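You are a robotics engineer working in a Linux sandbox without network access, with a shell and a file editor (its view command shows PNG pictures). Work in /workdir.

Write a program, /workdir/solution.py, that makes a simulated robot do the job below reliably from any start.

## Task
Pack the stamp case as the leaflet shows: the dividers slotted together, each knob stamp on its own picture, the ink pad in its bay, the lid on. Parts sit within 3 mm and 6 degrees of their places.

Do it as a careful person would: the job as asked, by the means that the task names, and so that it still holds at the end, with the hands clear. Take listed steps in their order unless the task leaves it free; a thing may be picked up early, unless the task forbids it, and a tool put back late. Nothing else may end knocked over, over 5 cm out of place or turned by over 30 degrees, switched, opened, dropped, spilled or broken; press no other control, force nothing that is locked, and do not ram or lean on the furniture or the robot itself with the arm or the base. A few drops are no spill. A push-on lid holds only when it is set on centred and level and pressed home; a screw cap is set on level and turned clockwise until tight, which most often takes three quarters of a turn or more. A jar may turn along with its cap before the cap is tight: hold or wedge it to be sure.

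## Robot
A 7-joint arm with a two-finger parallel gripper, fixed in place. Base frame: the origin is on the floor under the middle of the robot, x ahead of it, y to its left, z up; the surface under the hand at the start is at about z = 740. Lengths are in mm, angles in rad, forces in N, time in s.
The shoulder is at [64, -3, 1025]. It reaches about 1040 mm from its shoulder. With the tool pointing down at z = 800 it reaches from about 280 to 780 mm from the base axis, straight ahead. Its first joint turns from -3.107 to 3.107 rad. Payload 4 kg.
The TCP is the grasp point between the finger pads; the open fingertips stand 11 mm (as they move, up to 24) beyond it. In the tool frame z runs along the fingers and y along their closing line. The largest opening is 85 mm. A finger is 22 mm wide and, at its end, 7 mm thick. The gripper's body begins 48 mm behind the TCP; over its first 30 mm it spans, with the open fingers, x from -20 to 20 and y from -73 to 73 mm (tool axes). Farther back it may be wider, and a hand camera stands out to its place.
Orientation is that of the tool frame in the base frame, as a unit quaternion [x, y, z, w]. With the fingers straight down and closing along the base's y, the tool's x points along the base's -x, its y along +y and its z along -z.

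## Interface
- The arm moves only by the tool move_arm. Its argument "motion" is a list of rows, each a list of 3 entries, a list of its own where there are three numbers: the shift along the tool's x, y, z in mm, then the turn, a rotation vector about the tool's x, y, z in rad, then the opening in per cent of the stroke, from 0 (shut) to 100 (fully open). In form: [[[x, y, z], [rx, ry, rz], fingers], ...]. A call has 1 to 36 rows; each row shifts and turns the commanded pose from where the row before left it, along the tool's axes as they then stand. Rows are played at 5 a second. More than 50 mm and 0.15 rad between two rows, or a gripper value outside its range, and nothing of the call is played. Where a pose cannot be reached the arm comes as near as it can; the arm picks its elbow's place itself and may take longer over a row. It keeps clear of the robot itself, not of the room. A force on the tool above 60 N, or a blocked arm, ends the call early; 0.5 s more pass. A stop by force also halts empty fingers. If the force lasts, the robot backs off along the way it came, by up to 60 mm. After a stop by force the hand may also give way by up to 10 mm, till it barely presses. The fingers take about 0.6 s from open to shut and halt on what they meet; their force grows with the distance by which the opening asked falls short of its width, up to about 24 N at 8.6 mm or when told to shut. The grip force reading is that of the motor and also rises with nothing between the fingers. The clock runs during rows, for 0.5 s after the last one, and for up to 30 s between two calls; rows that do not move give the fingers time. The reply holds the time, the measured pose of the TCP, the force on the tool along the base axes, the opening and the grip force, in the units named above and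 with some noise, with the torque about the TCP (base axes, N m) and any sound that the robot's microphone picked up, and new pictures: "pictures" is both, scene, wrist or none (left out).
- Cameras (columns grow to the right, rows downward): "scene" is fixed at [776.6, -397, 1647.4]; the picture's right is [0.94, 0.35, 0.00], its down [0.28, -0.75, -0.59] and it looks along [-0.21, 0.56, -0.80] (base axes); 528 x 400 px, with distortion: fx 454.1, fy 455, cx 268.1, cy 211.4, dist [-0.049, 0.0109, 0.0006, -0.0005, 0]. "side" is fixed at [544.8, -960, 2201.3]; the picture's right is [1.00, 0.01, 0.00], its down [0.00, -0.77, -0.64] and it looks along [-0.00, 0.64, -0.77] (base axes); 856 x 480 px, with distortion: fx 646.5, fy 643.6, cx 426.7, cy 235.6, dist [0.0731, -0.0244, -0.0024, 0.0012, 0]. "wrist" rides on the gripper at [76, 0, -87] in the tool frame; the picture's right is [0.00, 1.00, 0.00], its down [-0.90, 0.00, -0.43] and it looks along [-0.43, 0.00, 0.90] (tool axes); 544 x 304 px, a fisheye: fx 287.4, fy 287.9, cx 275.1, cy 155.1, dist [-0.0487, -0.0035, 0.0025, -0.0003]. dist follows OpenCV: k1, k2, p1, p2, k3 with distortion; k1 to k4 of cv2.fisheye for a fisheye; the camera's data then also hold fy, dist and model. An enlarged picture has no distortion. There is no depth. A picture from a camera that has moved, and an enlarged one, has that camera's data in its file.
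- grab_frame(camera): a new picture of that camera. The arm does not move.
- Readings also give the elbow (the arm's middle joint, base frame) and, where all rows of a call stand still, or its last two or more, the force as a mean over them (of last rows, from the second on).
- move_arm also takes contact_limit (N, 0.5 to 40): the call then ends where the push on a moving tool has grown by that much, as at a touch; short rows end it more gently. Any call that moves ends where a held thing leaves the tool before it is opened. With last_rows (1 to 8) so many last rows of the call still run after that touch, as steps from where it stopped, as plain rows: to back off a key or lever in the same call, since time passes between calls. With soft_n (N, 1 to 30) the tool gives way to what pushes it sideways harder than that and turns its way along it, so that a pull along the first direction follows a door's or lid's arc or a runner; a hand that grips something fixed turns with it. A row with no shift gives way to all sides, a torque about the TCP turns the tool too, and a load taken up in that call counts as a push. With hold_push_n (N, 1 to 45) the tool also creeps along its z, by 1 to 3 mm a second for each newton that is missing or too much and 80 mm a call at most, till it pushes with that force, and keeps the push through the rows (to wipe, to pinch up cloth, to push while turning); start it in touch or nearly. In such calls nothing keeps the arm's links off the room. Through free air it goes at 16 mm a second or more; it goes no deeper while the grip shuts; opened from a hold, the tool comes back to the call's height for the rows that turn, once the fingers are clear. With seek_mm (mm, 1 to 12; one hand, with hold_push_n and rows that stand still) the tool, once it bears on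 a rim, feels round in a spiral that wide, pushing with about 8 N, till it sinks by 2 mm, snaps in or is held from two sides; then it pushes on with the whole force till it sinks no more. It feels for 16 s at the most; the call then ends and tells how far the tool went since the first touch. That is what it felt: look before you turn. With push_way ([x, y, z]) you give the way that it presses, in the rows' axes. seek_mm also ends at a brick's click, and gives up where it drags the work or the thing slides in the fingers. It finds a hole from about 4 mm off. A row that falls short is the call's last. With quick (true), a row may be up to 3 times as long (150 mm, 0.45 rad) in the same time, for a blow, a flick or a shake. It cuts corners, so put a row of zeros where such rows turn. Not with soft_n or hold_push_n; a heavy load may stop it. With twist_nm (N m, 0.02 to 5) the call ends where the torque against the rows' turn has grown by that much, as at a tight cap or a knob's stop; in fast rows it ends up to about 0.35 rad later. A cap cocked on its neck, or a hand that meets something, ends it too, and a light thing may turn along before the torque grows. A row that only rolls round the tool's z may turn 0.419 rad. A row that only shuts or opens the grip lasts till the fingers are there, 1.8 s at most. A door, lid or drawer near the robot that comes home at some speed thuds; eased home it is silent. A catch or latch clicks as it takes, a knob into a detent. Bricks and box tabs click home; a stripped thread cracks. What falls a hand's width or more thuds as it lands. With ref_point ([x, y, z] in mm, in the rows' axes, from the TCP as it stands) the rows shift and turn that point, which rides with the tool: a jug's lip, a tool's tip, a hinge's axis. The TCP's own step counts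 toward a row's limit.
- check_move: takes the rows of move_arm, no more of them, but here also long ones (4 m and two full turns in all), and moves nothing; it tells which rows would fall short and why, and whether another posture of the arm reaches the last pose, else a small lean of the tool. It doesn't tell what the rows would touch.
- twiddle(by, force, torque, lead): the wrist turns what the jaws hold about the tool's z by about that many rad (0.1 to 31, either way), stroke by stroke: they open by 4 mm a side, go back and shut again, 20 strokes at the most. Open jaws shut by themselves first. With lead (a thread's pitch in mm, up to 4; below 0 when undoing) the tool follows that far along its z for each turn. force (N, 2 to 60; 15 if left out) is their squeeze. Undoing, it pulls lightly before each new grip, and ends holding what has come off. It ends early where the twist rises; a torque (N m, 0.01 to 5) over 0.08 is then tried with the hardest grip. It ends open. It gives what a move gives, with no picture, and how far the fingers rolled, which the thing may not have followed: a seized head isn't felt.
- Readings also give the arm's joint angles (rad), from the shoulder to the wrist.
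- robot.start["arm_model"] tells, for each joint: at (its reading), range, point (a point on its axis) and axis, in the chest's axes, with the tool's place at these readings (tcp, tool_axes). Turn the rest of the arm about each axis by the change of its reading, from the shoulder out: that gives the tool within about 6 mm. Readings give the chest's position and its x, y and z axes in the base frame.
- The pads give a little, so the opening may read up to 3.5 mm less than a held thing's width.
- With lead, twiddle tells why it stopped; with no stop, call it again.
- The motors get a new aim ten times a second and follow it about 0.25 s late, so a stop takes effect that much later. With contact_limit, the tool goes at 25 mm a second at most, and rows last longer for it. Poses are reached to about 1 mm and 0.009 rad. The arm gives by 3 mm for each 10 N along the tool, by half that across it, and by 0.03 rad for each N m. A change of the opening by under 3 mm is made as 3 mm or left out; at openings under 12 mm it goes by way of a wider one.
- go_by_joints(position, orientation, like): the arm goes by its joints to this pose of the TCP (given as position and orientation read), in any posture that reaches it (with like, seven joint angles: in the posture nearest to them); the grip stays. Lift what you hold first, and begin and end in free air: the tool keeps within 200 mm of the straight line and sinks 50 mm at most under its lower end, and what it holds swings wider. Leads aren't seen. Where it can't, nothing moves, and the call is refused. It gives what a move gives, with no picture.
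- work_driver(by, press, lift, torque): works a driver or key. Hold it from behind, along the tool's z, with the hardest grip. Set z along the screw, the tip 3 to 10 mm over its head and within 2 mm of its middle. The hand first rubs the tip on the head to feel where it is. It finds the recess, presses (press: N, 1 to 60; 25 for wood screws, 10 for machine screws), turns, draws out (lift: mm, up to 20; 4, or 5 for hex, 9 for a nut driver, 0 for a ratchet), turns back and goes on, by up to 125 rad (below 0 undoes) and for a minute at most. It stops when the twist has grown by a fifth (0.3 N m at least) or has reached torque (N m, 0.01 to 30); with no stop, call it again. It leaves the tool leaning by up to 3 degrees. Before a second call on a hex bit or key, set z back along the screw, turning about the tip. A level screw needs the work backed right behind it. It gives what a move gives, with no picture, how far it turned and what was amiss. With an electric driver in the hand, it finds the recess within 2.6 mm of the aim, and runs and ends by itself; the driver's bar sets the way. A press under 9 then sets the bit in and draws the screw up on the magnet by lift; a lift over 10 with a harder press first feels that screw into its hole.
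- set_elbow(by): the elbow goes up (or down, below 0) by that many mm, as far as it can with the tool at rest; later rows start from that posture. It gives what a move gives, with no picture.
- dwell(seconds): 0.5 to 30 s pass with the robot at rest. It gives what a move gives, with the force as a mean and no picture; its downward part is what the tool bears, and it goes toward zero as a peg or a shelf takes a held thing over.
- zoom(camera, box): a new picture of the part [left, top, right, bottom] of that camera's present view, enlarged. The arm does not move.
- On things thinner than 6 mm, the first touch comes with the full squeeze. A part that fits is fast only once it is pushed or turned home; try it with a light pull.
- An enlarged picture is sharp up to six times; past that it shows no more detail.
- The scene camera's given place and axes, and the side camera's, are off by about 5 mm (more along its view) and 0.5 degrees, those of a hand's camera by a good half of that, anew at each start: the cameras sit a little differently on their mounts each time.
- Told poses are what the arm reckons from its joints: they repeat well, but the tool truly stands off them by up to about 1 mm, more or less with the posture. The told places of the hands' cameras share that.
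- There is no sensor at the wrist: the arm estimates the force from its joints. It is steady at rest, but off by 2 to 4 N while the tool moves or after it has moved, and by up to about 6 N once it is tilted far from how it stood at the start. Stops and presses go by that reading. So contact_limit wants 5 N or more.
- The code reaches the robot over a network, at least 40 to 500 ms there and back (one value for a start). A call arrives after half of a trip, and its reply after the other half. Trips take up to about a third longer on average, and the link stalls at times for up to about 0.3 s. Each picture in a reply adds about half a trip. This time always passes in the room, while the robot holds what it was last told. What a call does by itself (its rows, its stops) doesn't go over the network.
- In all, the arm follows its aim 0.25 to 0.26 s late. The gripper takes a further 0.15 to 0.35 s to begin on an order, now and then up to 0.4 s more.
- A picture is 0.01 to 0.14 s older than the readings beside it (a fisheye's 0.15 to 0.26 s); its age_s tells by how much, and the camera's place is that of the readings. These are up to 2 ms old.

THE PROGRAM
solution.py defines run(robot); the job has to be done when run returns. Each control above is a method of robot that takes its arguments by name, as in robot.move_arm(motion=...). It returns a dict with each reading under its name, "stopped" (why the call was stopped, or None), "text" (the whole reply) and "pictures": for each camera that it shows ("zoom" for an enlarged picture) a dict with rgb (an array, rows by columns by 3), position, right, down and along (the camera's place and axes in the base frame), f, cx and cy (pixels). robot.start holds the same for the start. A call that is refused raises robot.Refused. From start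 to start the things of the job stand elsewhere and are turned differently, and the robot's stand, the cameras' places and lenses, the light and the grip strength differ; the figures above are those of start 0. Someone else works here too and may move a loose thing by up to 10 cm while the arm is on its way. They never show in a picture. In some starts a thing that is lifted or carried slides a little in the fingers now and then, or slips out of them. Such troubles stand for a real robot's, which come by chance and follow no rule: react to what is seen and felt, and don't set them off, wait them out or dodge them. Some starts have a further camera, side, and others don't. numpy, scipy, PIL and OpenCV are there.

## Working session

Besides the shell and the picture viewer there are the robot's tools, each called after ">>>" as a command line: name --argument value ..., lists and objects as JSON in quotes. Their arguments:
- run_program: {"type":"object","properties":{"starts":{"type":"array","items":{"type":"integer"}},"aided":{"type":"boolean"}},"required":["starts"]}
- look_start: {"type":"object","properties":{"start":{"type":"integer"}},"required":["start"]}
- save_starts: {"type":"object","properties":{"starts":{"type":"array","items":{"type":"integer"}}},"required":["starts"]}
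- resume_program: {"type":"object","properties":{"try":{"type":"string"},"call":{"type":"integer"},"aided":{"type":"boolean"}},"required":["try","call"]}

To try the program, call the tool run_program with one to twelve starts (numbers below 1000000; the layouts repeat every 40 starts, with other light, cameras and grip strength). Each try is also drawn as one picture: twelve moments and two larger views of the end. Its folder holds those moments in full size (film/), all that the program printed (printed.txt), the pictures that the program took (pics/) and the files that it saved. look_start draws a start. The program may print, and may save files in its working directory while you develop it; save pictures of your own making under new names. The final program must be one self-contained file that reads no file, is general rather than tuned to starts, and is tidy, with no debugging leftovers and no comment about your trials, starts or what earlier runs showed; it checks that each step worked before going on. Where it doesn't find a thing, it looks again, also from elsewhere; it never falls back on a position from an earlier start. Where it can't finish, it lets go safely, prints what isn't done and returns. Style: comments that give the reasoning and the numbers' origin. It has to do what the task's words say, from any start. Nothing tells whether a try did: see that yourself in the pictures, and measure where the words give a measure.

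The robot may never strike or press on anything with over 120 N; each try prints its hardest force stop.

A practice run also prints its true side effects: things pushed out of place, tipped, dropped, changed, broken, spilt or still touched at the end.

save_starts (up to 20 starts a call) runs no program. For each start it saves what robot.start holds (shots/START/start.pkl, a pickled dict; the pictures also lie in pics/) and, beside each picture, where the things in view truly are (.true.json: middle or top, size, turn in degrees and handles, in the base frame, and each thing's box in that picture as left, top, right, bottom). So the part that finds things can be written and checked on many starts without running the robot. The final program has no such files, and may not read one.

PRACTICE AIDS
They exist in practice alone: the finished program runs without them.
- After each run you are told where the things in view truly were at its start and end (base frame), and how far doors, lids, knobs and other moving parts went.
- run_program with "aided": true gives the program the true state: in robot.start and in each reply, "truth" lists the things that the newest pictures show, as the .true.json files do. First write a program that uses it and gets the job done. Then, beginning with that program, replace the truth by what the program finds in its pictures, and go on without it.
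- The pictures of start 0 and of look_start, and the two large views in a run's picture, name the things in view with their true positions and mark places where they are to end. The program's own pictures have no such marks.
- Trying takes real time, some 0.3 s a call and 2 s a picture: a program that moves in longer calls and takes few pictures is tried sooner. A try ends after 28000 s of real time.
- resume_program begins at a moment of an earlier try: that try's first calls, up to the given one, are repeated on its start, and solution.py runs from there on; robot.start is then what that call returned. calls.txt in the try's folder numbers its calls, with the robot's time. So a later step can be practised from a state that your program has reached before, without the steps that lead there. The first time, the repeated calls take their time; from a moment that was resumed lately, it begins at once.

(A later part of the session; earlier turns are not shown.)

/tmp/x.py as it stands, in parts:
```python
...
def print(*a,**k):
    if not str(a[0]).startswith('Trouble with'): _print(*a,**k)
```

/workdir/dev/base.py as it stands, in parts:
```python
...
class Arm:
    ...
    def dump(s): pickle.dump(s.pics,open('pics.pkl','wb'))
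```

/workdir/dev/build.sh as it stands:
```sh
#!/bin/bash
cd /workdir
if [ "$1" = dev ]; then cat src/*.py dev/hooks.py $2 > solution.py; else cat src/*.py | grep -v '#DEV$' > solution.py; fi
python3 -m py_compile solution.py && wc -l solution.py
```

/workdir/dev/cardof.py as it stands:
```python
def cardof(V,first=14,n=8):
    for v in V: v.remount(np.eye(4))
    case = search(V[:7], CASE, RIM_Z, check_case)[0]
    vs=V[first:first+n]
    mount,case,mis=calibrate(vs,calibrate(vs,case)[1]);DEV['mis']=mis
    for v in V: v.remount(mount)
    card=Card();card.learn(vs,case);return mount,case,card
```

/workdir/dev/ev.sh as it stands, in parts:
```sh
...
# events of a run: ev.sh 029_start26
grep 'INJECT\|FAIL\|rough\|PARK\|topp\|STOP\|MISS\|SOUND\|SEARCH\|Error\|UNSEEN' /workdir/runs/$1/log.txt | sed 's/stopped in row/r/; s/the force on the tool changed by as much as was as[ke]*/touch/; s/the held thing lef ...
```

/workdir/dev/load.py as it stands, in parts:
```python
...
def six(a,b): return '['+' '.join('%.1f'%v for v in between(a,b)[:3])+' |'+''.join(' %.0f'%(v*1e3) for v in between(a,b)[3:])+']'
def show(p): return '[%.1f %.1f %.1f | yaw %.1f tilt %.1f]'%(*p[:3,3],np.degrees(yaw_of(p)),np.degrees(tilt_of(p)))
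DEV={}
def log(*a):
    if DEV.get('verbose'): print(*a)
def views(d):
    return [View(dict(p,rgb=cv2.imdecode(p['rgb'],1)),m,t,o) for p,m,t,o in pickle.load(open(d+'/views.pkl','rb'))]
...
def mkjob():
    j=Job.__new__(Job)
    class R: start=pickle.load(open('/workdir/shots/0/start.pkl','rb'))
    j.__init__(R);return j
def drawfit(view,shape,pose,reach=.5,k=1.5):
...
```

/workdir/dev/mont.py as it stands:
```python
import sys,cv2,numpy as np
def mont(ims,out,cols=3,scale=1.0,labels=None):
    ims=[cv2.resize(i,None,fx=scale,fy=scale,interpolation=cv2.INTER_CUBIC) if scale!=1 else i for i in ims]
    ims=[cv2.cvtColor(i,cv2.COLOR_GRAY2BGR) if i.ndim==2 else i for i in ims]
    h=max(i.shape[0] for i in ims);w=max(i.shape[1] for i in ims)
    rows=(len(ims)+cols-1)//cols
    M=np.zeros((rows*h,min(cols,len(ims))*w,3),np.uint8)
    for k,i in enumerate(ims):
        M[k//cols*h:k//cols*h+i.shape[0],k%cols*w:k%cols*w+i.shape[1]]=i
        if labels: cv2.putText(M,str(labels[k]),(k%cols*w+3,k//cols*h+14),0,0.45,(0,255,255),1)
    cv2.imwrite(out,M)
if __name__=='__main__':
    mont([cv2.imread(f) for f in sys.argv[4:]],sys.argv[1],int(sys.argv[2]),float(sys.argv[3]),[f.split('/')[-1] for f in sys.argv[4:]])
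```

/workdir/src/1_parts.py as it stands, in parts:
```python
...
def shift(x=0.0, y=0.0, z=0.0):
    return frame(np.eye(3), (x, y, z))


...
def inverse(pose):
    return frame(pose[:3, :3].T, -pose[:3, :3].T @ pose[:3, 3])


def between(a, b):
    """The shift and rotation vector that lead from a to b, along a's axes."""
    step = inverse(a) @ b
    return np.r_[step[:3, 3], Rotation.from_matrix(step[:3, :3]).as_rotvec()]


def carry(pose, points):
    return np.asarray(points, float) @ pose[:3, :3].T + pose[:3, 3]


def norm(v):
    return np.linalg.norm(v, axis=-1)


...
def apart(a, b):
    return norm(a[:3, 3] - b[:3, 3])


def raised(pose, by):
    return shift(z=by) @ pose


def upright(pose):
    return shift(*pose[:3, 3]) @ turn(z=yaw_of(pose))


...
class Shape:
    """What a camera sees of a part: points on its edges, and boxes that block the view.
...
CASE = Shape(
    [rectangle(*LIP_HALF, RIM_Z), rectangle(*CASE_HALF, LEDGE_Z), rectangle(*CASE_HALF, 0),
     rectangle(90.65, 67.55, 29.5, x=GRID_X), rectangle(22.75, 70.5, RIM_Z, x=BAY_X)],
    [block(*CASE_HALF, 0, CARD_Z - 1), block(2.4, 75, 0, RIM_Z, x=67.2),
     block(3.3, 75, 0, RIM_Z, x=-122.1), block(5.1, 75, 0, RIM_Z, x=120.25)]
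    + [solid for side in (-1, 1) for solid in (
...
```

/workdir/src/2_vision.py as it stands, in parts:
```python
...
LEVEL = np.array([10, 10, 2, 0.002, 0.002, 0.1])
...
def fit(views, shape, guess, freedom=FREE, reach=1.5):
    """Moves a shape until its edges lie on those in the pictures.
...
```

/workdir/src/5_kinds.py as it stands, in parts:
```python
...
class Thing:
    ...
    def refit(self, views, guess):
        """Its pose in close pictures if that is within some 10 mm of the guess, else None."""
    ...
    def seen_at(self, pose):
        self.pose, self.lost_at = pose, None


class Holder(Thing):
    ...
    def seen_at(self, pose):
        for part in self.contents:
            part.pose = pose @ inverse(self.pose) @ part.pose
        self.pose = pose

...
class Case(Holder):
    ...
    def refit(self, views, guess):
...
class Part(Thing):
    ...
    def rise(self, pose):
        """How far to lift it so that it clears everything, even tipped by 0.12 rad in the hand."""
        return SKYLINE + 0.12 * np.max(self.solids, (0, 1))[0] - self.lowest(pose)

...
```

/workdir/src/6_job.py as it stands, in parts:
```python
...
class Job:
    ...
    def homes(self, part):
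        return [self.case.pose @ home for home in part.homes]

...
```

View /workdir/v/a.jpg

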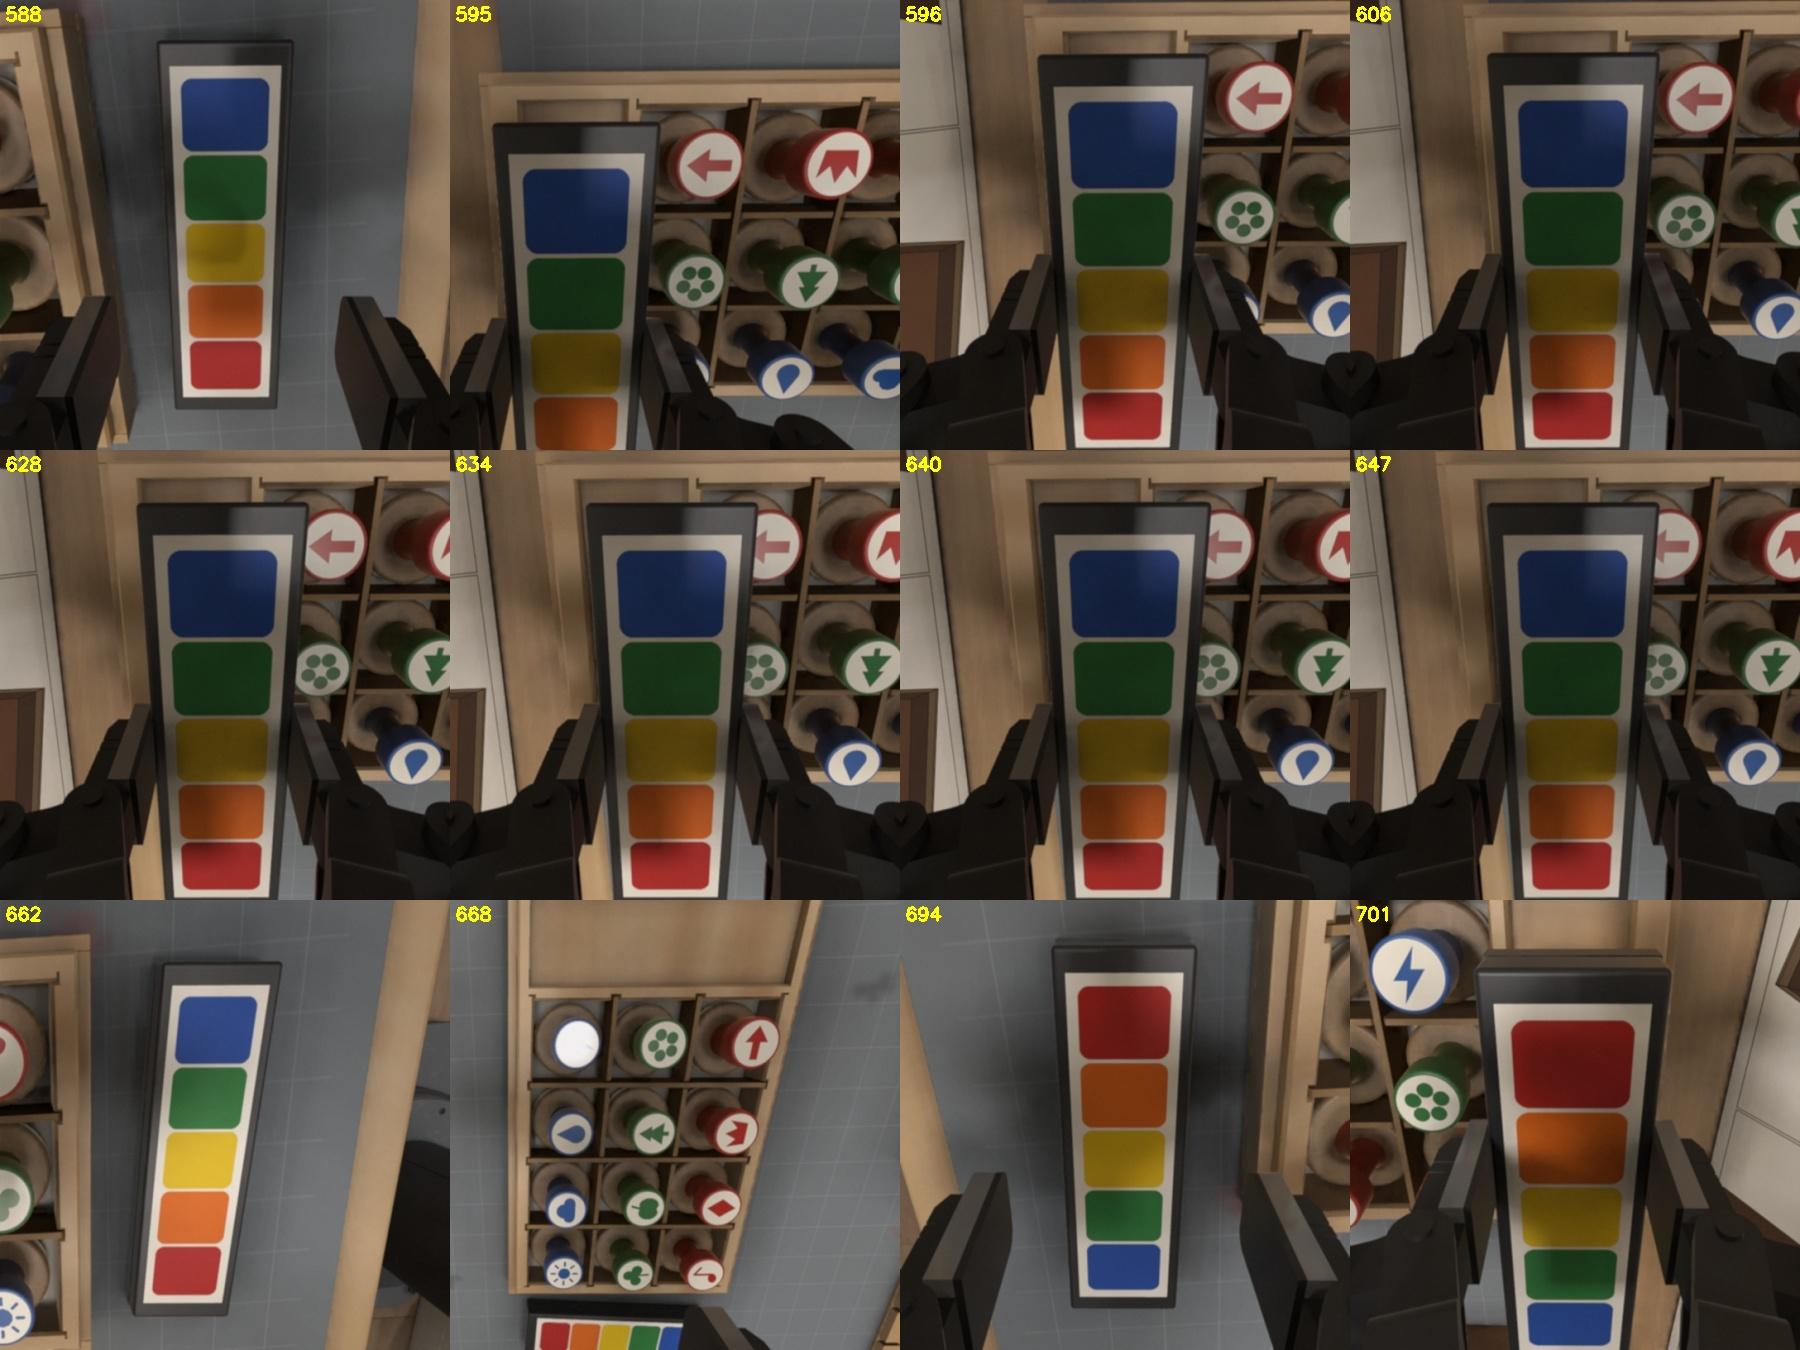

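```bash
cd /workdir && dev/build.sh dev && wc -l solution.py && cat dev/load.py && cat dev/pv.py && grep -n DEV src/*.py | cut -c1-200
```

```text
2247 solution.py
2247 solution.py
import sys,glob,pickle,json,time;sys.path.insert(0,'/workdir/dev')
from mont import mont
for _f in sorted(glob.glob('/workdir/src/*.py')): exec(compile(open(_f).read(),_f,'exec'))
np.set_printoptions(suppress=True,precision=2,linewidth=170)
def old(d,mount=np.eye(4)):
    return {p['tag']:View(p,mount,frame(p['tR'],p['tp']),p['grip']) for p in pickle.load(open(d+'/pics.pkl','rb')) if 'dist' not in p}
def draw(view,items,im=None):
    im=np.uint8(view.rgb[:,:,::-1]).copy() if im is None else im
    for shape,pose in items:
        W=carry(pose,shape.points);ok=view.sees(W)&~hidden(shape.points,carry(inverse(pose),view.eye),shape.solids)
        for u,v in np.round(view.project(W[ok])).astype(int): im[v,u]=(255,0,255)
    return im
def truth(i):
    T={}
    for f in sorted(glob.glob(f'/workdir/shots/{i%40}/pics/*.true.json')):
        for t in json.load(open(f))['things']: T[(t['name'],tuple(t['centre']))]=t
    return list(T.values())
def six(a,b): return '['+' '.join('%.1f'%v for v in between(a,b)[:3])+' |'+''.join(' %.0f'%(v*1e3) for v in between(a,b)[3:])+']'
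def show(p): return '[%.1f %.1f %.1f | yaw %.1f tilt %.1f]'%(*p[:3,3],np.degrees(yaw_of(p)),np.degrees(tilt_of(p)))
DEV={}
def log(*a):
    if DEV.get('verbose'): print(*a)
def views(d):
    return [View(dict(p,rgb=cv2.imdecode(p['rgb'],1)),m,t,o) for p,m,t,o in pickle.load(open(d+'/views.pkl','rb'))]
def crop(view,items,centre,half=40,k=6):
    c=np.round(view.project(np.array(centre,float))).astype(int)
    M=np.array([[k,0,-k*(c[0]-half)],[0,k,-k*(c[1]-half)]],float)
    im=cv2.warpAffine(np.uint8(np.clip(view.rgb[:,:,::-1]*1.3,0,255)),M,(2*half*k,2*half*k),flags=cv2.INTER_CUBIC)
    for shape,pose in items:
        W=carry(pose,shape.points);ok=view.sees(W)&~hidden(shape.points,carry(inverse(pose),view.eye),shape.solids)
        for u,v in (view.project(W[ok])-c+half)*k: cv2.circle(im,(int(round(u)),int(round(v))),1,(255,0,255),-1)
    return im
def P(x,y,z,yaw): return shift(x,y,z)@turn(z=np.radians(yaw))
def mkjob():
    j=Job.__new__(Job)
    class R: start=pickle.load(open('/workdir/shots/0/start.pkl','rb'))
    j.__init__(R);return j
def drawfit(view,shape,pose,reach=.5,k=1.5):
    im=cv2.resize(np.uint8(view.rgb[:,:,::-1]),None,fx=k,fy=k)
    s=EdgeScan(view,shape,pose,1.5)
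    if len(s.index):
        o=s.nearest(reach)
        for (u,v),e in zip(view.project(carry(pose,shape.points[s.index])),o):
            cv2.circle(im,(int((u+.5)*k),int((v+.5)*k)),1,(0,255,0) if abs(e)<1.5*max(.6,.26*s.scale) else (0,255,255) if abs(e)<3 else (255,0,255),-1)
    return im
import sys,pickle,cv2,glob;sys.path.insert(0,'/workdir/dev')
from mont import mont
d=glob.glob('/workdir/runs/'+sys.argv[1]+'*')[0] if '_' not in sys.argv[1] else '/workdir/runs/'+sys.argv[1].replace('_','_start')
P=pickle.load(open(d+'/views.pkl','rb'));ks=[int(k) for k in sys.argv[4:]]
mont([cv2.imdecode(P[k][0]['rgb'],1)[:,:,::-1] for k in ks],'/workdir/v/a.jpg',int(sys.argv[2]),float(sys.argv[3]),ks)
src/2_vision.py:353:    DEV['cal'] = (sightings, misfit(x)[:-6].reshape(-1, 2))  #DEV
src/2_vision.py:516:    for cell, (merit, pose) in found.items(): log('      disc', CELL_NAMES[cell], merit, show(pose))  #DEV
src/3_fallen.py:121:    DEV['found'] = found  #DEV
src/3_fallen.py:228:        DEV['found'] = found  #DEV
src/4_arm.py:115:                log('   STOP', self.reply["stopped"][:70], show(self.pose), self.force, self.width)  #DEV
src/4_arm.py:164:            log('   ARC MISS', six(goal, self.pose), self.reply['joint angles'], np.round(posture(goal), 2))  #DEV
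src/4_arm.py:185:        log('      settle', _, miss)  #DEV
src/5_kinds.py:55:        log('      refit', self.name, share, show(pose), six(guess, pose), [round(float(f[1]), 2) for f in fits])  #DEV
src/5_kinds.py:92:        log('      refit', self.name, share, six(guess, pose))  #DEV
src/5_kinds.py:121:        log('      refit', self.name, share, six(guess, pose))  #DEV
src/5_kinds.py:248:        log('      ends', steps[merit.argmax()], merit.max() * 100)  #DEV
src/5_kinds.py:254:            log('      rough', merit, show(pose), six(guess, pose))  #DEV
src/5_kinds.py:263:        log('      refit', level[1], show(level[0]), six(guess, level[0]), 'free', free[1], six(level[0], free[0]))  #DEV
src/5_kinds.py:322:        log('      rough', merit, show(pose), six(guess, pose))  #DEV
src/6_job.py:67:            log('   grip', show(plan.grip), plan.width, plan.opening, [(round(180 - np.degrees(tilt_of(end @ plan.grip))), round(posture(end @ plan.grip)[2], 1).item()) for end in (pos
src/6_job.py:142:        log('cal', six(np.eye(4), mount), show(case), misfit, len(DEV['cal'][0]))  #DEV
src/6_job.py:169:                log(thing.name, show(thing.pose))  #DEV
src/6_job.py:184:        log('spotted', len(tops))  #DEV
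src/6_job.py:196:                log('   unread', top)  #DEV
src/6_job.py:236:            log('   SEARCH', thing.name)  #DEV
src/6_job.py:278:            log('   OFF', part.name, six(min(self.homes(part), key=lambda p: abs(between(p, part.pose)[5])), part.pose))  #DEV
src/6_job.py:311:        log('   gripped', arm.width, six(part.pose @ plan.grip, arm.pose))  #DEV
src/6_job.py:341:        log('   in hand', part.name, arm.width, 'UNSEEN' if pose is None else six(self.in_hand, inverse(arm.pose) @ pose))  #DEV
src/6_job.py:357:        log('   down', six(poses[-1], arm.pose @ self.in_hand), arm.force)  #DEV
src/6_job.py:441:        arm.look()  #DEV
src/6_job.py:443:        arm.look()  #DEV
src/6_job.py:445:        arm.look()  #DEV
src/6_job.py:446:        log('   toppled', arm.width, arm.reply['joint angles'])  #DEV
src/6_job.py:497:                log('   PARK', standing, show(plan.goal))  #DEV
src/6_job.py:521:                log('   SHOVE', by, side)  #DEV
src/6_job.py:528:                log('   shoved', show(arm.pose), arm.force)  #DEV
src/6_job.py:569:            log('FAIL', part.name, failure)  #DEV
src/6_job.py:576:        log(part.name)  #DEV
```

>>> run_program --starts '[139]'

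```text
start 139: the program ran to its end; ended at 1335 s after 767 calls; force stops 1, the hardest at 62 N; side effects: none; picture: runs/039_start139/film.png
truly, at the start (base frame, mm): stamp case middle [622.0, 271.0, 762.0], turned 44.0 degrees; long divider middle [727.0, -16.0, 764.0], turned -45.0 degrees; long divider middle [750.0, 8.0, 764.0], turned -45.0 degrees; short divider middle [657.0, -86.0, 764.0], turned -45.0 degrees; short divider middle [680.0, -62.0, 764.0], turned -45.0 degrees; short divider middle [704.0, -39.0, 764.0], turned -45.0 degrees; sun knob stamp middle [213.0, 363.0, 772.0], turned 81.0 degrees; cloud knob stamp middle [421.0, 262.0, 772.0], turned -65.0 degrees; raindrop knob stamp middle [274.0, 405.0, 772.0], turned -61.0 degrees; lightning knob stamp middle [381.0, 487.0, 772.0], turned 66.0 degrees; clover knob stamp middle [462.0, 451.0, 772.0], turned 75.0 degrees; apple knob stamp middle [470.0, 322.0, 772.0], turned -60.0 degrees; spruce knob stamp middle [325.0, 354.0, 772.0], turned -64.0 degrees; blossom knob stamp middle [532.0, 494.0, 772.0], turned 170.0 degrees; note knob stamp middle [306.0, 279.0, 772.0], turned -12.0 degrees; diamond knob stamp middle [446.0, 540.0, 772.0], turned -175.0 degrees
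truly, at the end (base frame, mm): stamp case middle [623.0, 272.0, 762.0], turned 44.0 degrees; long divider middle [620.0, 237.0, 765.0], turned -136.0 degrees; long divider middle [588.0, 270.0, 765.0], turned -136.0 degrees; short divider middle [637.0, 286.0, 765.0], turned -46.0 degrees; short divider middle [604.0, 253.0, 765.0], turned -46.0 degrees; short divider middle [571.0, 222.0, 765.0], turned -46.0 degrees; sun knob stamp middle [522.0, 240.0, 777.0], turned 43.0 degrees; cloud knob stamp middle [555.0, 271.0, 777.0], turned 44.0 degrees; raindrop knob stamp middle [589.0, 302.0, 777.0], turned 44.0 degrees; lightning knob stamp middle [622.0, 335.0, 777.0], turned 44.0 degrees; clover knob stamp middle [555.0, 206.0, 777.0], turned 43.0 degrees; apple knob stamp middle [588.0, 237.0, 777.0], turned 44.0 degrees; spruce knob stamp middle [620.0, 269.0, 777.0], turned 45.0 degrees; blossom knob stamp middle [653.0, 303.0, 777.0], turned -167.0 degrees; note knob stamp middle [587.0, 171.0, 777.0], turned 44.0 degrees; diamond knob stamp middle [619.0, 204.0, 777.0], turned -135.0 degrees
Trouble with the ink pad: it didn't go in.
Trouble with the ink pad: it didn't go in.
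Trouble with the ink pad: it didn't go in.
Stopped, as a step of the leaflet couldn't be completed.
Not in place: ink pad, lid.
```

```bash
cd /workdir; dev/build.sh; n=$(grep -n ' ink pad$' runs/039_start139/log.txt | head -1 | cut -d: -f1); grep ' cal ' runs/039_start139/log.txt; tail -n +$((n-8)) runs/039_start139/log.txt | sed 's/  */ /g; s/the force on the tool changed by as much as was as[ke]*/touch/' | cut -c1-150 | head -120; echo; grep 'refit case' runs/039_start139/log.txt | sed 's/  */ /g; s/refit case//' | head -42
```

```text
2185 solution.py
c47 v21 cal [0.1 0.7 5.1 | -3 -5 3] [622.7 270.0 746.1 | yaw 43.5 tilt 0.2] 0.21 95
c510 v165 disc blossom 2.43 [653.9 300.5 752.5 | yaw 44.0 tilt 0.3]
c510 v165 in hand arrow stamp 24.8 [0.1 0.4 -0.1 | 18 -4 17]
c512 v165 settle 0 0.63
c513 v165 down [-0.3 -1.0 1.5 | 1 -1 0] [-1.6 0.9 3.4]
c517 v166 disc blossom 2.54 [653.7 300.5 751.8 | yaw 43.7 tilt 0.2]
c517 v166 disc arrow 2.71 [686.1 266.2 751.8 | yaw 42.5 tilt 0.1]
c518 v167 refit case 0.84 [-0.2 -0.0 0.2 | 1 0 -0]
c518 v167 OFF arrow stamp [-0.0 -1.0 0.1 | -1 0 -17]
c518 v167 ink pad
c523 v169 refit ink pad 0.86 [496.0 148.3 745.8 | yaw 130.5 tilt 0.2] [-1.6 -0.1 -1.7 | -3 -0 -1] [0.86, 0.85, 0.85]
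c523 v169 grip [1.1 -0.0 32.7 | yaw 180.0 tilt 176.0] 42.0 56.0 [(4, -1.3), (4, -1.3)] 2436
c525 v170 refit ink pad 1.0 [496.0 147.4 746.3 | yaw 130.5 tilt 0.2] [-0.6 0.5 0.5 | 4 3 0] [1.0, 1.0, 1.0]
c527 v170 settle 1 0.84
c529 v170 gripped 42.0 [0.5 0.1 -0.4 | 0 -4 -1]
c532 v171 refit case 0.76 [-4.9 0.6 -0.8 | 0 -0 0]
c533 v172 refit ink pad 1.0 [684.0 340.7 820.0 | yaw 133.1 tilt 0.2] [-0.1 0.3 -3.4 | 2 3 -6] [1.0, 1.0, 1.0]
c533 v172 in hand ink pad 42.0 [-0.1 0.3 -3.4 | 2 3 -6]
c537 v172 settle 2 0.43
c538 v172 down [-0.0 -0.9 10.5 | -0 3 -2] [-3.6 2.1 13.8]
c541 v173 refit case 0.85 [-5.4 -0.1 0.1 | 0 0 -0]
c542 v174 refit ink pad 1.0 [680.4 338.3 823.7 | yaw 133.5 tilt 0.2] [0.1 0.0 -0.4 | -0 0 1] [1.0, 1.0, 1.0]
c542 v174 in hand ink pad 42.0 [0.1 0.0 -0.4 | -0 0 1]
c545 v174 settle 1 0.44
c546 v174 STOP stopped in row 7: touch [682.7 328.5 819.1 | yaw -46.3 tilt 176.2] [-1.1 1. 1.3] 42.0
c546 v174 down [-0.6 -0.6 15.7 | 4 3 -2] [-1.1 1. 1.3]
c549 v175 refit case 0.76 [-6.1 -0.0 0.3 | 0 0 -0]
c550 v176 refit ink pad 1.0 [675.0 334.6 822.9 | yaw 133.5 tilt 0.3] [0.2 -0.1 0.2 | 1 -1 1] [1.0, 1.0, 1.0]
c550 v176 in hand ink pad 42.0 [0.2 -0.1 0.2 | 1 -1 1]
c552 v176 STOP stopped in row 9: touch [678.3 324.1 825.4 | yaw -46.3 tilt 176.6] [0.1 1.6 0.3] 42.0
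c552 v176 down [-0.2 0.3 21.9 | -1 -5 0] [0.1 1.6 0.3]
c555 v177 refit case 0.68 [-7.3 -0.1 0.3 | 0 0 1]
c556 v178 refit ink pad 1.0 [670.6 330.5 823.0 | yaw 133.4 tilt 0.2] [-0.1 -0.2 0.2 | 1 0 -0] [1.0, 1.0, 1.0]
c556 v178 in hand ink pad 42.0 [-0.1 -0.2 0.2 | 1 0 -0]
c558 v178 STOP stopped in row 8: touch [671.8 319.4 838.3 | yaw -46.3 tilt 176.2] [-0.7 -0.8 0.5] 42.0
c558 v178 down [0.6 0.2 34.7 | -1 1 -1] [-0.7 -0.8 0.5]
c561 v179 refit case 0.68 [-5.4 -0.0 -0.4 | 0 0 -0]
c562 v180 refit ink pad 1.0 [665.5 325.5 822.8 | yaw 133.4 tilt 0.2] [-0.1 -0.4 -0.5 | -0 -0 -0] [1.0, 1.0, 1.0]
c562 v180 in hand ink pad 42.0 [-0.1 -0.4 -0.5 | -0 -0 -0]
c564 v180 STOP stopped in row 8: touch [667.4 313.9 838.5 | yaw -46.3 tilt 176.1] [0.4 2. 0.9] 42.0
c564 v180 down [-0.5 0.8 34.8 | -2 3 -1] [0.4 2. 0.9]
c567 v181 refit case 0.67 [-5.0 -0.2 -0.0 | 0 0 -0]
c568 v182 refit ink pad 1.0 [661.9 321.6 823.2 | yaw 133.5 tilt 0.2] [-0.2 0.7 0.5 | -1 -1 -1] [1.0, 1.0, 1.0]
c568 v182 in hand ink pad 42.0 [-0.2 0.7 0.5 | -1 -1 -1]
c570 v182 STOP stopped in row 8: touch [665.8 312.7 838.4 | yaw -46.2 tilt 176.3] [-0.6 1.6 -0.6] 42.0
c570 v182 down [-0.2 -0.1 35.2 | 2 -0 1] [-0.6 1.6 -0.6]
c570 v182 FAIL ink pad it didn't go in
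c577 v182 settle 2 0.62
c578 v182 down [-0.4 -0.3 2.7 | -2 -1 4] [-0.6 1.9 4.7]
c581 v182 ink pad
c585 v184 refit ink pad 0.86 [496.6 148.6 745.3 | yaw 130.7 tilt 0.1] [0.5 -1.2 -1.0 | -1 -5 3] [0.86, 0.86, 0.86]
c589 v186 refit case 0.47 [3.5 -0.3 0.4 | 0 -0 0]
c589 v186 SEARCH case
c601 v192 refit case 0.53 [0.5 0.6 -1.3 | -0 -0 -1]
c605 v194 refit case 0.66 [0.5 1.9 0.0 | 0 2 -0]
c605 v194 grip [0.0 0.0 32.1 | yaw 0.0 tilt 180.0] 42.0 56.0 [(0, 2.0), (0, 2.0)] 2436
c605 v194 SHOVE 40 -1
c607 v194 STOP stopped in row 16: touch [441.4 213.1 770.6 | yaw 40.7 tilt 179.6] [0.6 1. 1.6] 0.0
c608 v194 shoved [473.0 176.4 770.5 | yaw 40.7 tilt 179.6] [-0.5 3.2 1.2]
c613 v196 refit ink pad 0.86 [526.0 113.8 745.3 | yaw 130.5 tilt 0.2] [-5.6 0.4 0.0 | 0 -0 -3] [0.64, 0.86, 0.86]
c613 v196 grip [5.1 -0.0 32.7 | yaw 180.0 tilt 176.0] 42.0 56.0 [(4, -1.2), (4, -1.3)] 2436
c615 v197 refit ink pad 1.0 [526.2 113.0 746.1 | yaw 130.5 tilt 0.2] [-0.7 0.3 0.8 | 2 5 0] [1.0, 1.0, 1.0]
c617 v197 settle 1 0.55
c619 v197 gripped 42.0 [-0.3 0.2 0.2 | 1 1 -1]
c622 v198 refit case 0.87 [-4.8 0.6 -0.7 | 0 0 0]
c623 v199 refit ink pad 1.0 [682.8 343.5 822.6 | yaw 133.6 tilt 0.3] [0.4 0.0 0.1 | 2 -1 1] [1.0, 1.0, 1.0]
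c623 v199 in hand ink pad 42.0 [0.4 0.0 0.1 | 2 -1 1]
c627 v199 settle 2 0.69
c628 v199 down [0.1 -0.4 9.9 | 1 1 -2] [-4.5 0.7 13.7]
c632 v200 refit case 0.87 [-5.5 -0.2 -0.2 | 0 0 -1]
c633 v201 refit ink pad 1.0 [679.4 339.5 816.9 | yaw 133.5 tilt 1.9] [-0.1 0.1 -6.1 | 1 -30 -5] [1.0, 0.62, 0.64]
c633 v201 in hand ink pad 42.0 [-0.1 0.1 -6.1 | 1 -30 -5]
c636 v201 settle 1 0.7
c637 v201 STOP stopped in row 7: touch [678.9 332.6 819.3 | yaw -46.3 tilt 174.0] [-1.2 -0.1 1.3] 42.0
c637 v201 down [-0.5 -0.6 14.5 | 4 3 -0] [-1.2 -0.1 1.3]
c640 v202 refit case 0.82 [-6.4 -0.1 0.6 | 0 -0 0]
c641 v203 refit ink pad 1.0 [675.0 335.0 822.6 | yaw 133.4 tilt 0.3] [-0.0 0.1 -0.1 | -0 0 -2] [1.0, 1.0, 1.0]
c641 v203 in hand ink pad 42.0 [-0.0 0.1 -0.1 | -0 0 -2]
c657 v203 settle 13 1.26
c658 v203 STOP stopped in row 7: the force on the tool passed its limit at 62 N (the [676.2 330.5 825.6 | yaw -46.2 tilt 174.1] [-1.7 0.4 3.8] 42.0
c658 v203 down [-0.2 -2.3 20.2 | 6 2 0] [-1.7 0.4 3.8]
c662 v204 refit case 0.81 [-5.4 -0.6 0.2 | 0 -0 -1]
c663 v205 refit ink pad 1.0 [671.2 331.2 824.0 | yaw 133.4 tilt 0.3] [0.3 0.1 0.1 | -2 -0 1] [1.0, 1.0, 1.0]
c663 v205 in hand ink pad 42.0 [0.3 0.1 0.1 | -2 -0 1]
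c665 v205 STOP stopped in row 7: touch [670.8 324.9 840.3 | yaw -46.4 tilt 174.3] [-0.6 3.1 0.8] 42.0
c665 v205 down [0.7 -0.7 34.7 | -2 -3 1] [-0.6 3.1 0.8]
c668 v206 refit case 0.77 [-5.6 0.2 -0.2 | 0 0 -0]
c669 v207 refit ink pad 1.0 [667.7 326.5 822.6 | yaw 133.4 tilt 0.2] [-0.0 0.0 0.0 | -0 1 -0] [1.0, 1.0, 1.0]
c669 v207 in hand ink pad 42.0 [-0.0 0.0 0.0 | -0 1 -0]
c671 v207 STOP stopped in row 8: touch [666.2 319.5 839.9 | yaw -46.4 tilt 174.2] [0.2 2.3 0.7] 42.0
c671 v207 down [-0.4 0.3 34.5 | -1 1 1] [0.2 2.3 0.7]
c674 v208 refit case 0.78 [-5.2 -0.4 0.1 | 0 -0 0]
c675 v209 refit ink pad 1.0 [663.8 323.2 822.8 | yaw 133.4 tilt 0.1] [-0.3 -0.2 0.2 | 1 1 1] [1.0, 1.0, 1.0]
c675 v209 in hand ink pad 42.0 [-0.3 -0.2 0.2 | 1 1 1]
c677 v209 STOP stopped in row 7: touch [663.0 317.4 839.9 | yaw -46.4 tilt 174.2] [-0.5 0.3 2. ] 42.0
c677 v209 down [0.5 -0.3 34.6 | -2 1 1] [-0.5 0.3 2. ]
c677 v209 FAIL ink pad it didn't go in
c684 v209 settle 2 0.63
c685 v209 down [-0.6 -0.9 2.9 | -3 -2 3] [0.4 2. 4.3]
c688 v209 ink pad
c692 v211 refit ink pad 0.86 [526.9 114.3 745.6 | yaw 130.6 tilt 0.1] [0.5 -1.4 -0.4 | -4 -4 1] [0.86, 0.86, 0.86]
c692 v211 grip [-46.2 -0.0 34.0 | yaw 180.0 tilt 155.9] 42.0 56.0 [(24, -0.6), (24, -0.1)] 4872
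c692 v211 PARK True [383.7 403.0 747.0 | yaw -136.6 tilt 0.0]
c694 v212 refit ink pad 1.0 [527.2 113.6 745.5 | yaw 130.6 tilt 0.3] [-0.7 0.3 -0.2 | 5 4 0] [1.0, 1.0, 1.0]
c697 v212 settle 2 0.23
c699 v212 gripped 42.0 [0.3 0.1 -0.1 | 1 -3 1]
c706 v212 settle 3 0.42
c707 v212 down [-0.1 0.4 1.6 | 1 2 4] [-0.5 0. 4.3]
c713 v214 refit ink pad 0.86 [383.9 401.9 745.7 | yaw -136.3 tilt 0.2] [0.6 0.9 -1.3 | 3 -3 5] [0.86, 0.86, 0.86]
c713 v214 grip [-0.0 -0.0 32.1 | yaw 180.0 tilt 180.0] 42.0 56.0 [(0, -0.1), (0, -1.3)] 2436
c715 v215 refit ink pad 1.0 [384.5 403.0 746.0 | yaw -136.3 tilt 0.2] [-1.2 -0.4 0.3 | -0 4 -0] [1.0, 1.0, 1.0]
c716 v215 settle 0 0.27
c718 v215 gripped 42.4 [-0.3 -0.5 -0.6 | 3 -1 -0]
c721 v216 refit case 0.69 [-4.9 0.3 -0.5 | 0 -0 -1]
c722 v217 refit ink pad 0.99 [659.2 318.8 822.3 | yaw 134.1 tilt 0.2] [0.5 0.3 -0.3 | 2 0 11] [0.99, 0.99, 0.99]
c722 v217 in hand ink pad 42.4 [0.5 0.3 -0.3 | 2 0 11]
c724 v217 STOP stopped in row 8: touch [662.9 308.7 834.6 | yaw -47.3 tilt 179.9] [-0.3 -1.3 1.9] 42.4
c724 v217 down [0.4 0.5 35.0 | 1 3 0] [-0.3 -1.3 1.9]
c727 v218 refit case 0.73 [-1.5 -0.3 -0.1 | 0 0 0]
c728 v219 refit ink pad 1.0 [657.1 315.6 822.7 | yaw 133.2 tilt 0.3] [-0.2 -0.1 -0.1 | 1 -2 -1] [1.0, 1.0, 1.0]
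c728 v219 in hand ink pad 42.4 [-0.2 -0.1 -0.1 | 1 -2 -1]

c97 v43  0.87 [-0.2 0.5 0.4 | 0 -0 -0]
c108 v45  0.86 [0.3 -0.1 0.1 | 0 0 -0]
c120 v49  0.87 [1.0 -0.6 0.1 | 1 -0 0]
c138 v55  0.81 [-0.6 0.5 -0.2 | 0 -0 1]
c149 v59  0.88 [0.9 -0.2 -0.0 | 1 -0 -0]
c168 v65  0.91 [-0.7 -0.2 -0.3 | -1 0 -0]
c186 v69  0.83 [0.3 -0.9 0.1 | 1 -0 -0]
c203 v75  0.89 [-0.3 1.4 -0.3 | -1 -1 0]
c222 v79  0.83 [0.4 -1.1 0.4 | 1 -1 -1]
c240 v85  0.88 [-0.2 1.4 -0.2 | -1 -1 1]
c258 v89  0.83 [0.3 -0.8 0.6 | 0 -1 -1]
c263 v92  0.9 [0.2 0.4 -0.3 | 1 -0 -0]
c268 v95  0.87 [0.3 -0.2 -0.1 | 1 -0 -0]
c279 v98  0.91 [-1.0 -0.5 0.3 | -0 -0 1]
c289 v101  0.85 [-0.2 0.3 0.1 | 0 -0 0]
c299 v104  0.92 [0.2 0.3 -0.3 | -1 -0 -0]
c308 v107  0.74 [-0.2 -0.0 -0.2 | 0 -0 -0]
c319 v110  0.79 [0.1 0.6 0.2 | -0 -0 1]
c330 v113  0.89 [0.1 -0.0 0.0 | -1 -1 -0]
c341 v116  0.77 [0.4 -0.1 -0.3 | -0 -1 -1]
c350 v119  0.75 [-0.4 0.3 0.2 | -0 -1 -0]
c361 v122  0.9 [0.3 -0.7 -0.3 | -0 0 1]
c371 v125  0.76 [0.1 -0.4 -0.1 | -0 0 -0]
c382 v128  0.96 [-0.2 0.3 0.3 | 0 0 -0]
c391 v131  0.79 [0.0 -0.0 0.4 | 0 0 1]
c402 v134  0.81 [0.2 0.8 -0.1 | -0 -0 -0]
c411 v137  0.76 [0.1 -0.1 -0.2 | -0 -0 1]
c421 v140  0.78 [0.1 0.2 0.2 | 0 -1 0]
c430 v143  0.68 [-0.2 -0.2 -0.2 | 0 -1 -0]
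c441 v146  0.9 [0.3 -1.2 0.2 | 1 0 -0]
c452 v149  0.77 [0.1 -0.1 -0.1 | 1 0 0]
c465 v152  0.82 [-0.1 0.6 0.1 | 1 -0 1]
c474 v155  0.69 [-0.1 -0.0 -0.3 | 1 -0 -1]
c485 v158  0.81 [0.1 0.4 0.3 | -0 -1 0]
c496 v161  0.78 [0.2 -0.2 -0.3 | -0 -0 0]
c509 v164  0.87 [0.0 0.3 0.1 | 0 0 0]
c518 v167  0.84 [-0.2 -0.0 0.2 | 1 0 -0]
c532 v171  0.76 [-4.9 0.6 -0.8 | 0 -0 0]
c541 v173  0.85 [-5.4 -0.1 0.1 | 0 0 -0]
c549 v175  0.76 [-6.1 -0.0 0.3 | 0 0 -0]
c555 v177  0.68 [-7.3 -0.1 0.3 | 0 0 1]
c561 v179  0.68 [-5.4 -0.0 -0.4 | 0 0 -0]
```

```bash
cd /workdir && cat dev/cardof.py; cat dev/mont.py; cat > /tmp/a.py <<'EOF'
exec(open('/workdir/dev/load.py').read())
exec(open('/workdir/dev/cardof.py').read())
V=views('/workdir/runs/039_start139')
mount,case,card=cardof(V)
case=upright(case)
print(show(case))
j=mkjob(); j.case.pose=case; j.case.shape=Shape([CASE.edges]+card.outlines,CASE.solids)
for p in j.dividers+j.stamps:
    p.pose=case@p.homes[0]; j.case.contents.append(p)
DEV['verbose']=1
p=j.case.refit([V[167]],case); j.case.seen_at(p); print(show(p))
self=j.case
shape = Shape([self.shape.edges], self.solids + [
            np.sort(carry(inverse(self.pose) @ part.pose, solid), 0)
            for part in self.contents for solid in part.solids])
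q=j.case.refit([V[171]],p)
print(fit([V[171]],shape,p,LEVEL)[1], six(p,fit([V[171]],shape,p,LEVEL)[0]))
cv2.imwrite('/workdir/v/a.jpg',np.hstack([drawfit(V[171],shape,p),drawfit(V[171],shape,q)]))
EOF
python /tmp/a.py
```

```text
def cardof(V,first=14,n=8):
    for v in V: v.remount(np.eye(4))
    case = search(V[:7], CASE, RIM_Z, check_case)[0]
    vs=V[first:first+n]
    mount,case,mis=calibrate(vs,calibrate(vs,case)[1]);DEV['mis']=mis
    for v in V: v.remount(mount)
    card=Card();card.learn(vs,case);return mount,case,card
import sys,cv2,numpy as np
def mont(ims,out,cols=3,scale=1.0,labels=None):
    ims=[cv2.resize(i,None,fx=scale,fy=scale,interpolation=cv2.INTER_CUBIC) if scale!=1 else i for i in ims]
    ims=[cv2.cvtColor(i,cv2.COLOR_GRAY2BGR) if i.ndim==2 else i for i in ims]
    h=max(i.shape[0] for i in ims);w=max(i.shape[1] for i in ims)
    rows=(len(ims)+cols-1)//cols
    M=np.zeros((rows*h,min(cols,len(ims))*w,3),np.uint8)
    for k,i in enumerate(ims):
        M[k//cols*h:k//cols*h+i.shape[0],k%cols*w:k%cols*w+i.shape[1]]=i
        if labels: cv2.putText(M,str(labels[k]),(k%cols*w+3,k//cols*h+14),0,0.45,(0,255,255),1)
    cv2.imwrite(out,M)
if __name__=='__main__':
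    mont([cv2.imread(f) for f in sys.argv[4:]],sys.argv[1],int(sys.argv[2]),float(sys.argv[3]),[f.split('/')[-1] for f in sys.argv[4:]])
[622.7 270.0 746.1 | yaw 43.5 tilt 0.0]
      refit case 0.8648648648648649 [1.4 0.6 0.6 | 1 0 -0]
[623.3 271.4 746.7 | yaw 43.5 tilt 0.0]
      refit case 0.6193548387096774 [-1.3 0.8 0.5 | 0 -0 -1]
0.6193548387096774 [-1.3 0.8 0.5 | 0 -0 -1]
```

View /workdir/v/a.jpg

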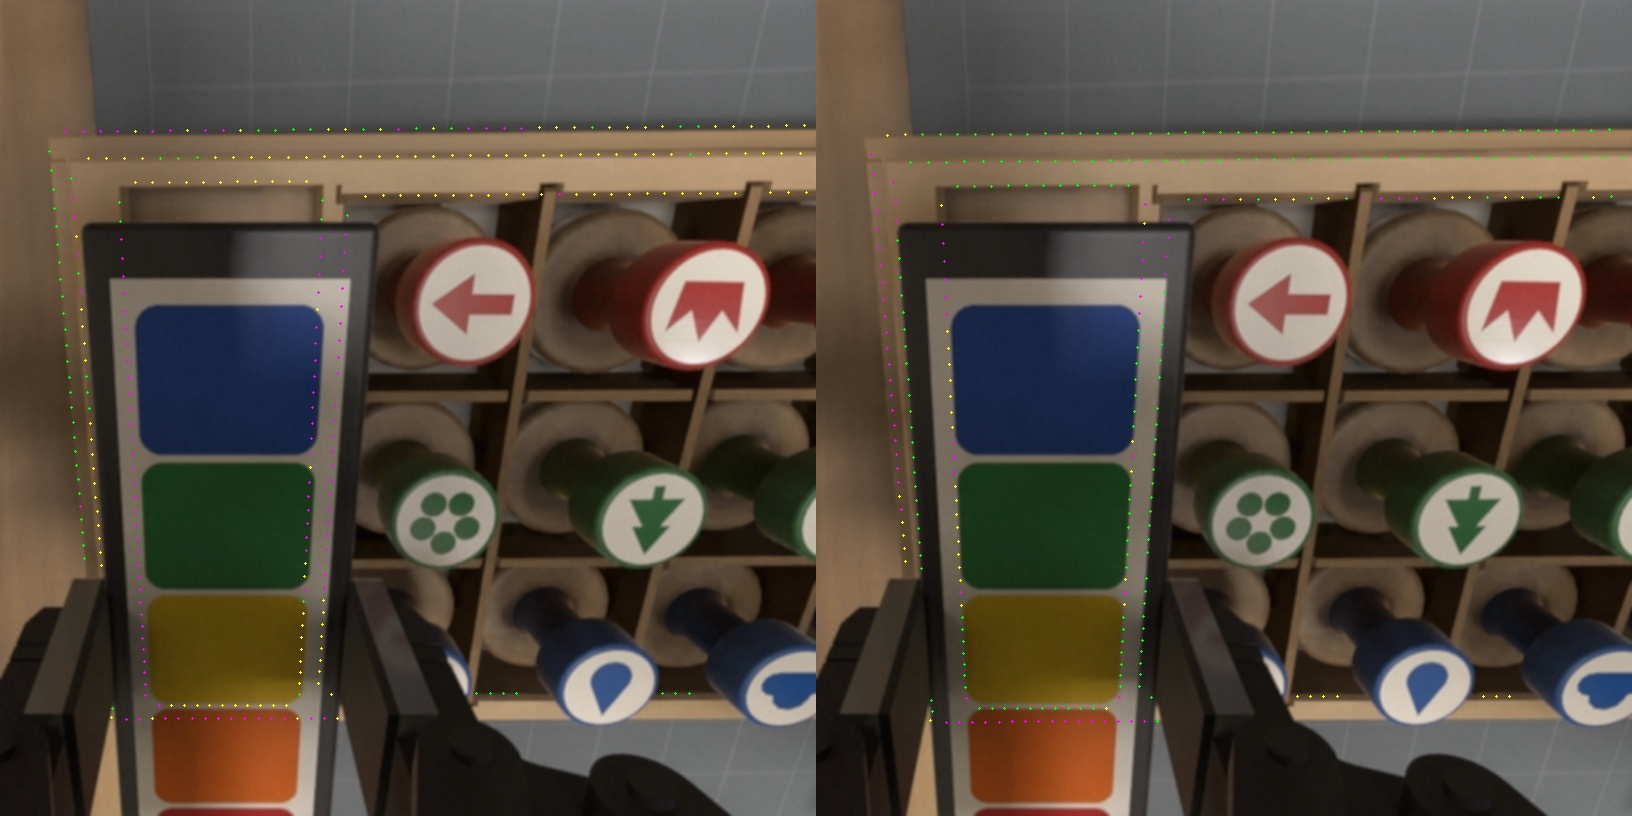

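```bash
cd /workdir && ls -la runs/03[6-9]*/views.pkl; nproc; cat > dev/glances.py <<'EOF'
"""Replays every glance at the case in dev runs, from the logged guess and from shifted ones."""
exec(open('/workdir/dev/load.py').read())
exec(open('/workdir/dev/cardof.py').read())
import re, multiprocessing
cv2.setNumThreads(1)
def one(d):
    V=views(d)
    L=open(d+'/log.txt').read().split('\n')
    calv=int([l for l in L if ' cal ' in l][-1].split()[1][1:])
    mount,case,card=cardof(V,calv-7)
    case=upright(case)
    j=mkjob(); j.case.pose=case; j.case.shape=Shape([CASE.edges]+card.outlines,CASE.solids)
    out=[];lastv=None
    for k,l in enumerate(L):
        if ' OFF ' in l:
            name=l.split(' OFF ')[1].split(' [')[0]
            p=next((p for p in j.parts if p.name==name and p not in j.case.contents),None)
            if p and p is not j.lid: p.pose=j.case.pose@p.homes[0]; j.case.contents.append(p)
        if 'refit case' not in l: continue
        v=int(l.split()[1][1:]); view=V[v]
        logged=np.array([float(x) for x in l.split('[')[1].split('|')[0].split()])
        hand=[m for m in L[k:k+8] if 'in hand' in m and m.split()[1]==f'v{v+1}']
        held=None
        if hand:
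            held=next((p for p in j.parts if p.name in hand[0] and p not in j.case.contents),None)
        if held:
            goal=j.case.pose@held.homes[0]
            pose=shift(*-10*view.tool[:2,0])@raised(goal,held.rise(goal))
            if hasattr(view,'paint_out'): view.paint_out(pose,held.solids)
            else: view.screens.append((pose,held.solids))
        g=j.case.pose
        res=[j.case.refit([view],g@shift(x,y)) for x,y in ((0,0),(2,1),(-2,-1),(-4,3),(4,-3))]
        offs=[None if r is None else between(g,r)[:3] for r in res]
        out.append((d[-12:],v,held.name if held else '-',logged,offs))
        if res[0] is not None and apart(res[0],g)<2.5: j.case.seen_at(res[0])
        if held is j.pad and norm(logged)>3: break
    return out
if __name__=='__main__':
    ds=[d for a in sys.argv[1:] for d in sorted(glob.glob(f'/workdir/runs/{a}*')) if glob.glob(d+'/views.pkl')]
    R=sum(multiprocessing.Pool(4).map(one,ds),[])
    pickle.dump(R,open('/tmp/glances.pkl','wb'))
    bad=0
    for d,v,h,lg,offs in R:
        if any(o is None or norm(o[:2])>2.2 or norm((o-offs[0])[:2])>0.8 for o in offs):
            bad+=1; print(d,v,h,lg,*[None if o is None else np.round(o[:2],1) for o in offs])
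    first=np.array([o[0] for *_,o in R if o[0] is not None])
    print(len(R),'glances',bad,'bad; rms',np.sqrt((first**2).mean(0)),'max',np.abs(first).max(0))
EOF
OMP_NUM_THREADS=1 timeout 550 python dev/glances.py 036 039; cp /tmp/glances.pkl /tmp/gl_old.pkl
```

```text
-rw-r--r-- 1 agent agent 26794603 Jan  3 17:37 runs/036_start11/views.pkl
-rw-r--r-- 1 agent agent 30107530 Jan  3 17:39 runs/036_start47/views.pkl
-rw-r--r-- 1 agent agent 22479310 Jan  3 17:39 runs/036_start52/views.pkl
-rw-r--r-- 1 agent agent 24385987 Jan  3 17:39 runs/036_start54/views.pkl
-rw-r--r-- 1 agent agent 24185029 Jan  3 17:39 runs/036_start60/views.pkl
-rw-r--r-- 1 agent agent 24709381 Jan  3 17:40 runs/036_start70/views.pkl
-rw-r--r-- 1 agent agent 24742496 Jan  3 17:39 runs/036_start79/views.pkl
-rw-r--r-- 1 agent agent 32000090 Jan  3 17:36 runs/036_start96/views.pkl
-rw-r--r-- 1 agent agent 36382869 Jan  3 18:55 runs/037_start26/views.pkl
-rw-r--r-- 1 agent agent 27332758 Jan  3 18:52 runs/037_start33/views.pkl
-rw-r--r-- 1 agent agent 22112736 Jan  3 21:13 runs/039_start139/views.pkl
2
/036_start47 197 - [ 0.4  0.1 -0.1] [0.4 0.1] [0.4 0.1] [0.4 0.1] [0.4 0.1] [9.4 0.1]
/036_start52 204 - [ 0.  -0.2 -0.4] [ 0.  -0.2] [ 0.  -0.2] [ 0.  -0.2] [ 0.  -0.2] [ 9.3 -0.3]
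/036_start54 175 - [-0.7 -0.3 -0.3] [-0.7 -0.2] [-0.7 -0.2] [-0.7 -0.2] [-0.7 -0.2] [ 9.3 -0.2]
/036_start54 183 - [-0.2 -0.4 -0.2] [-0.2 -0.4] [-0.2 -0.4] [-0.2 -0.4] [-0.2 -0.4] [ 9.7 -0.4]
/036_start54 195 - [ 0.2 -0.2 -0.1] [ 0.2 -0.2] [ 0.2 -0.2] [ 0.2 -0.2] [ 0.2 -0.2] [ 8.5 -0.1]
/036_start60 207 - [ 0.1  0.1 -0.5] [0.1 0. ] [0.1 0. ] [0.1 0. ] [-9.1  0.1] [0.1 0. ]
/036_start70 191 - [ 0.1 -0.5  0.3] [ 0.1 -0.5] [ 0.1 -0.5] [ 0.1 -0.5] [ 0.1 -0.5] [10.2 -0.5]
/036_start70 195 - [ 1.2 -0.   0. ] [ 1.2 -0. ] [ 1.2 -0. ] [-0.1  0. ] [-0.1  0. ] [ 1.2 -0. ]
/036_start79 188 - [ 0.4  0.3 -0.3] [0.4 0.3] [0.4 0.3] [0.4 0.3] [0.4 0.3] [9.  0.3]
/036_start79 192 - [ 0.  -0.7  0.2] [-0.  -0.7] [-0.  -0.7] [-0.  -0.7] [-0.  -0.7] [10.  -0.7]
/036_start79 196 - [ 0.2  0.5 -0.1] [0.2 0.5] [1.4 0.5] [0.2 0.5] [0.2 0.5] [1.4 0.5]
/036_start79 200 - [ 0.3 -1.  -0. ] [ 0.3 -1.1] [ 0.3 -1.1] [ 0.3 -1.1] [ 0.3 -1.1] [10.1 -1. ]
/036_start79 204 - [ 0.1  0.3 -0.3] [0.1 0.3] [0.1 0.3] [0.1 0.3] [0.1 0.3] [8.7 0.3]
/036_start96 182 - [-0.   0.   0.1] [-0.  0.] [-0.  0.] [-0.  0.] [-0.  0.] [8.1 0.1]
039_start139 171 ink pad [-4.9  0.6 -0.8] [-4.9  0.6] [0.2 0.7] [-4.9  0.6] [0.2 0.7] [0.2 0.7]
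447 glances 15 bad; rms [0.39 0.43 0.26] max [4.89 1.83 0.81]
```

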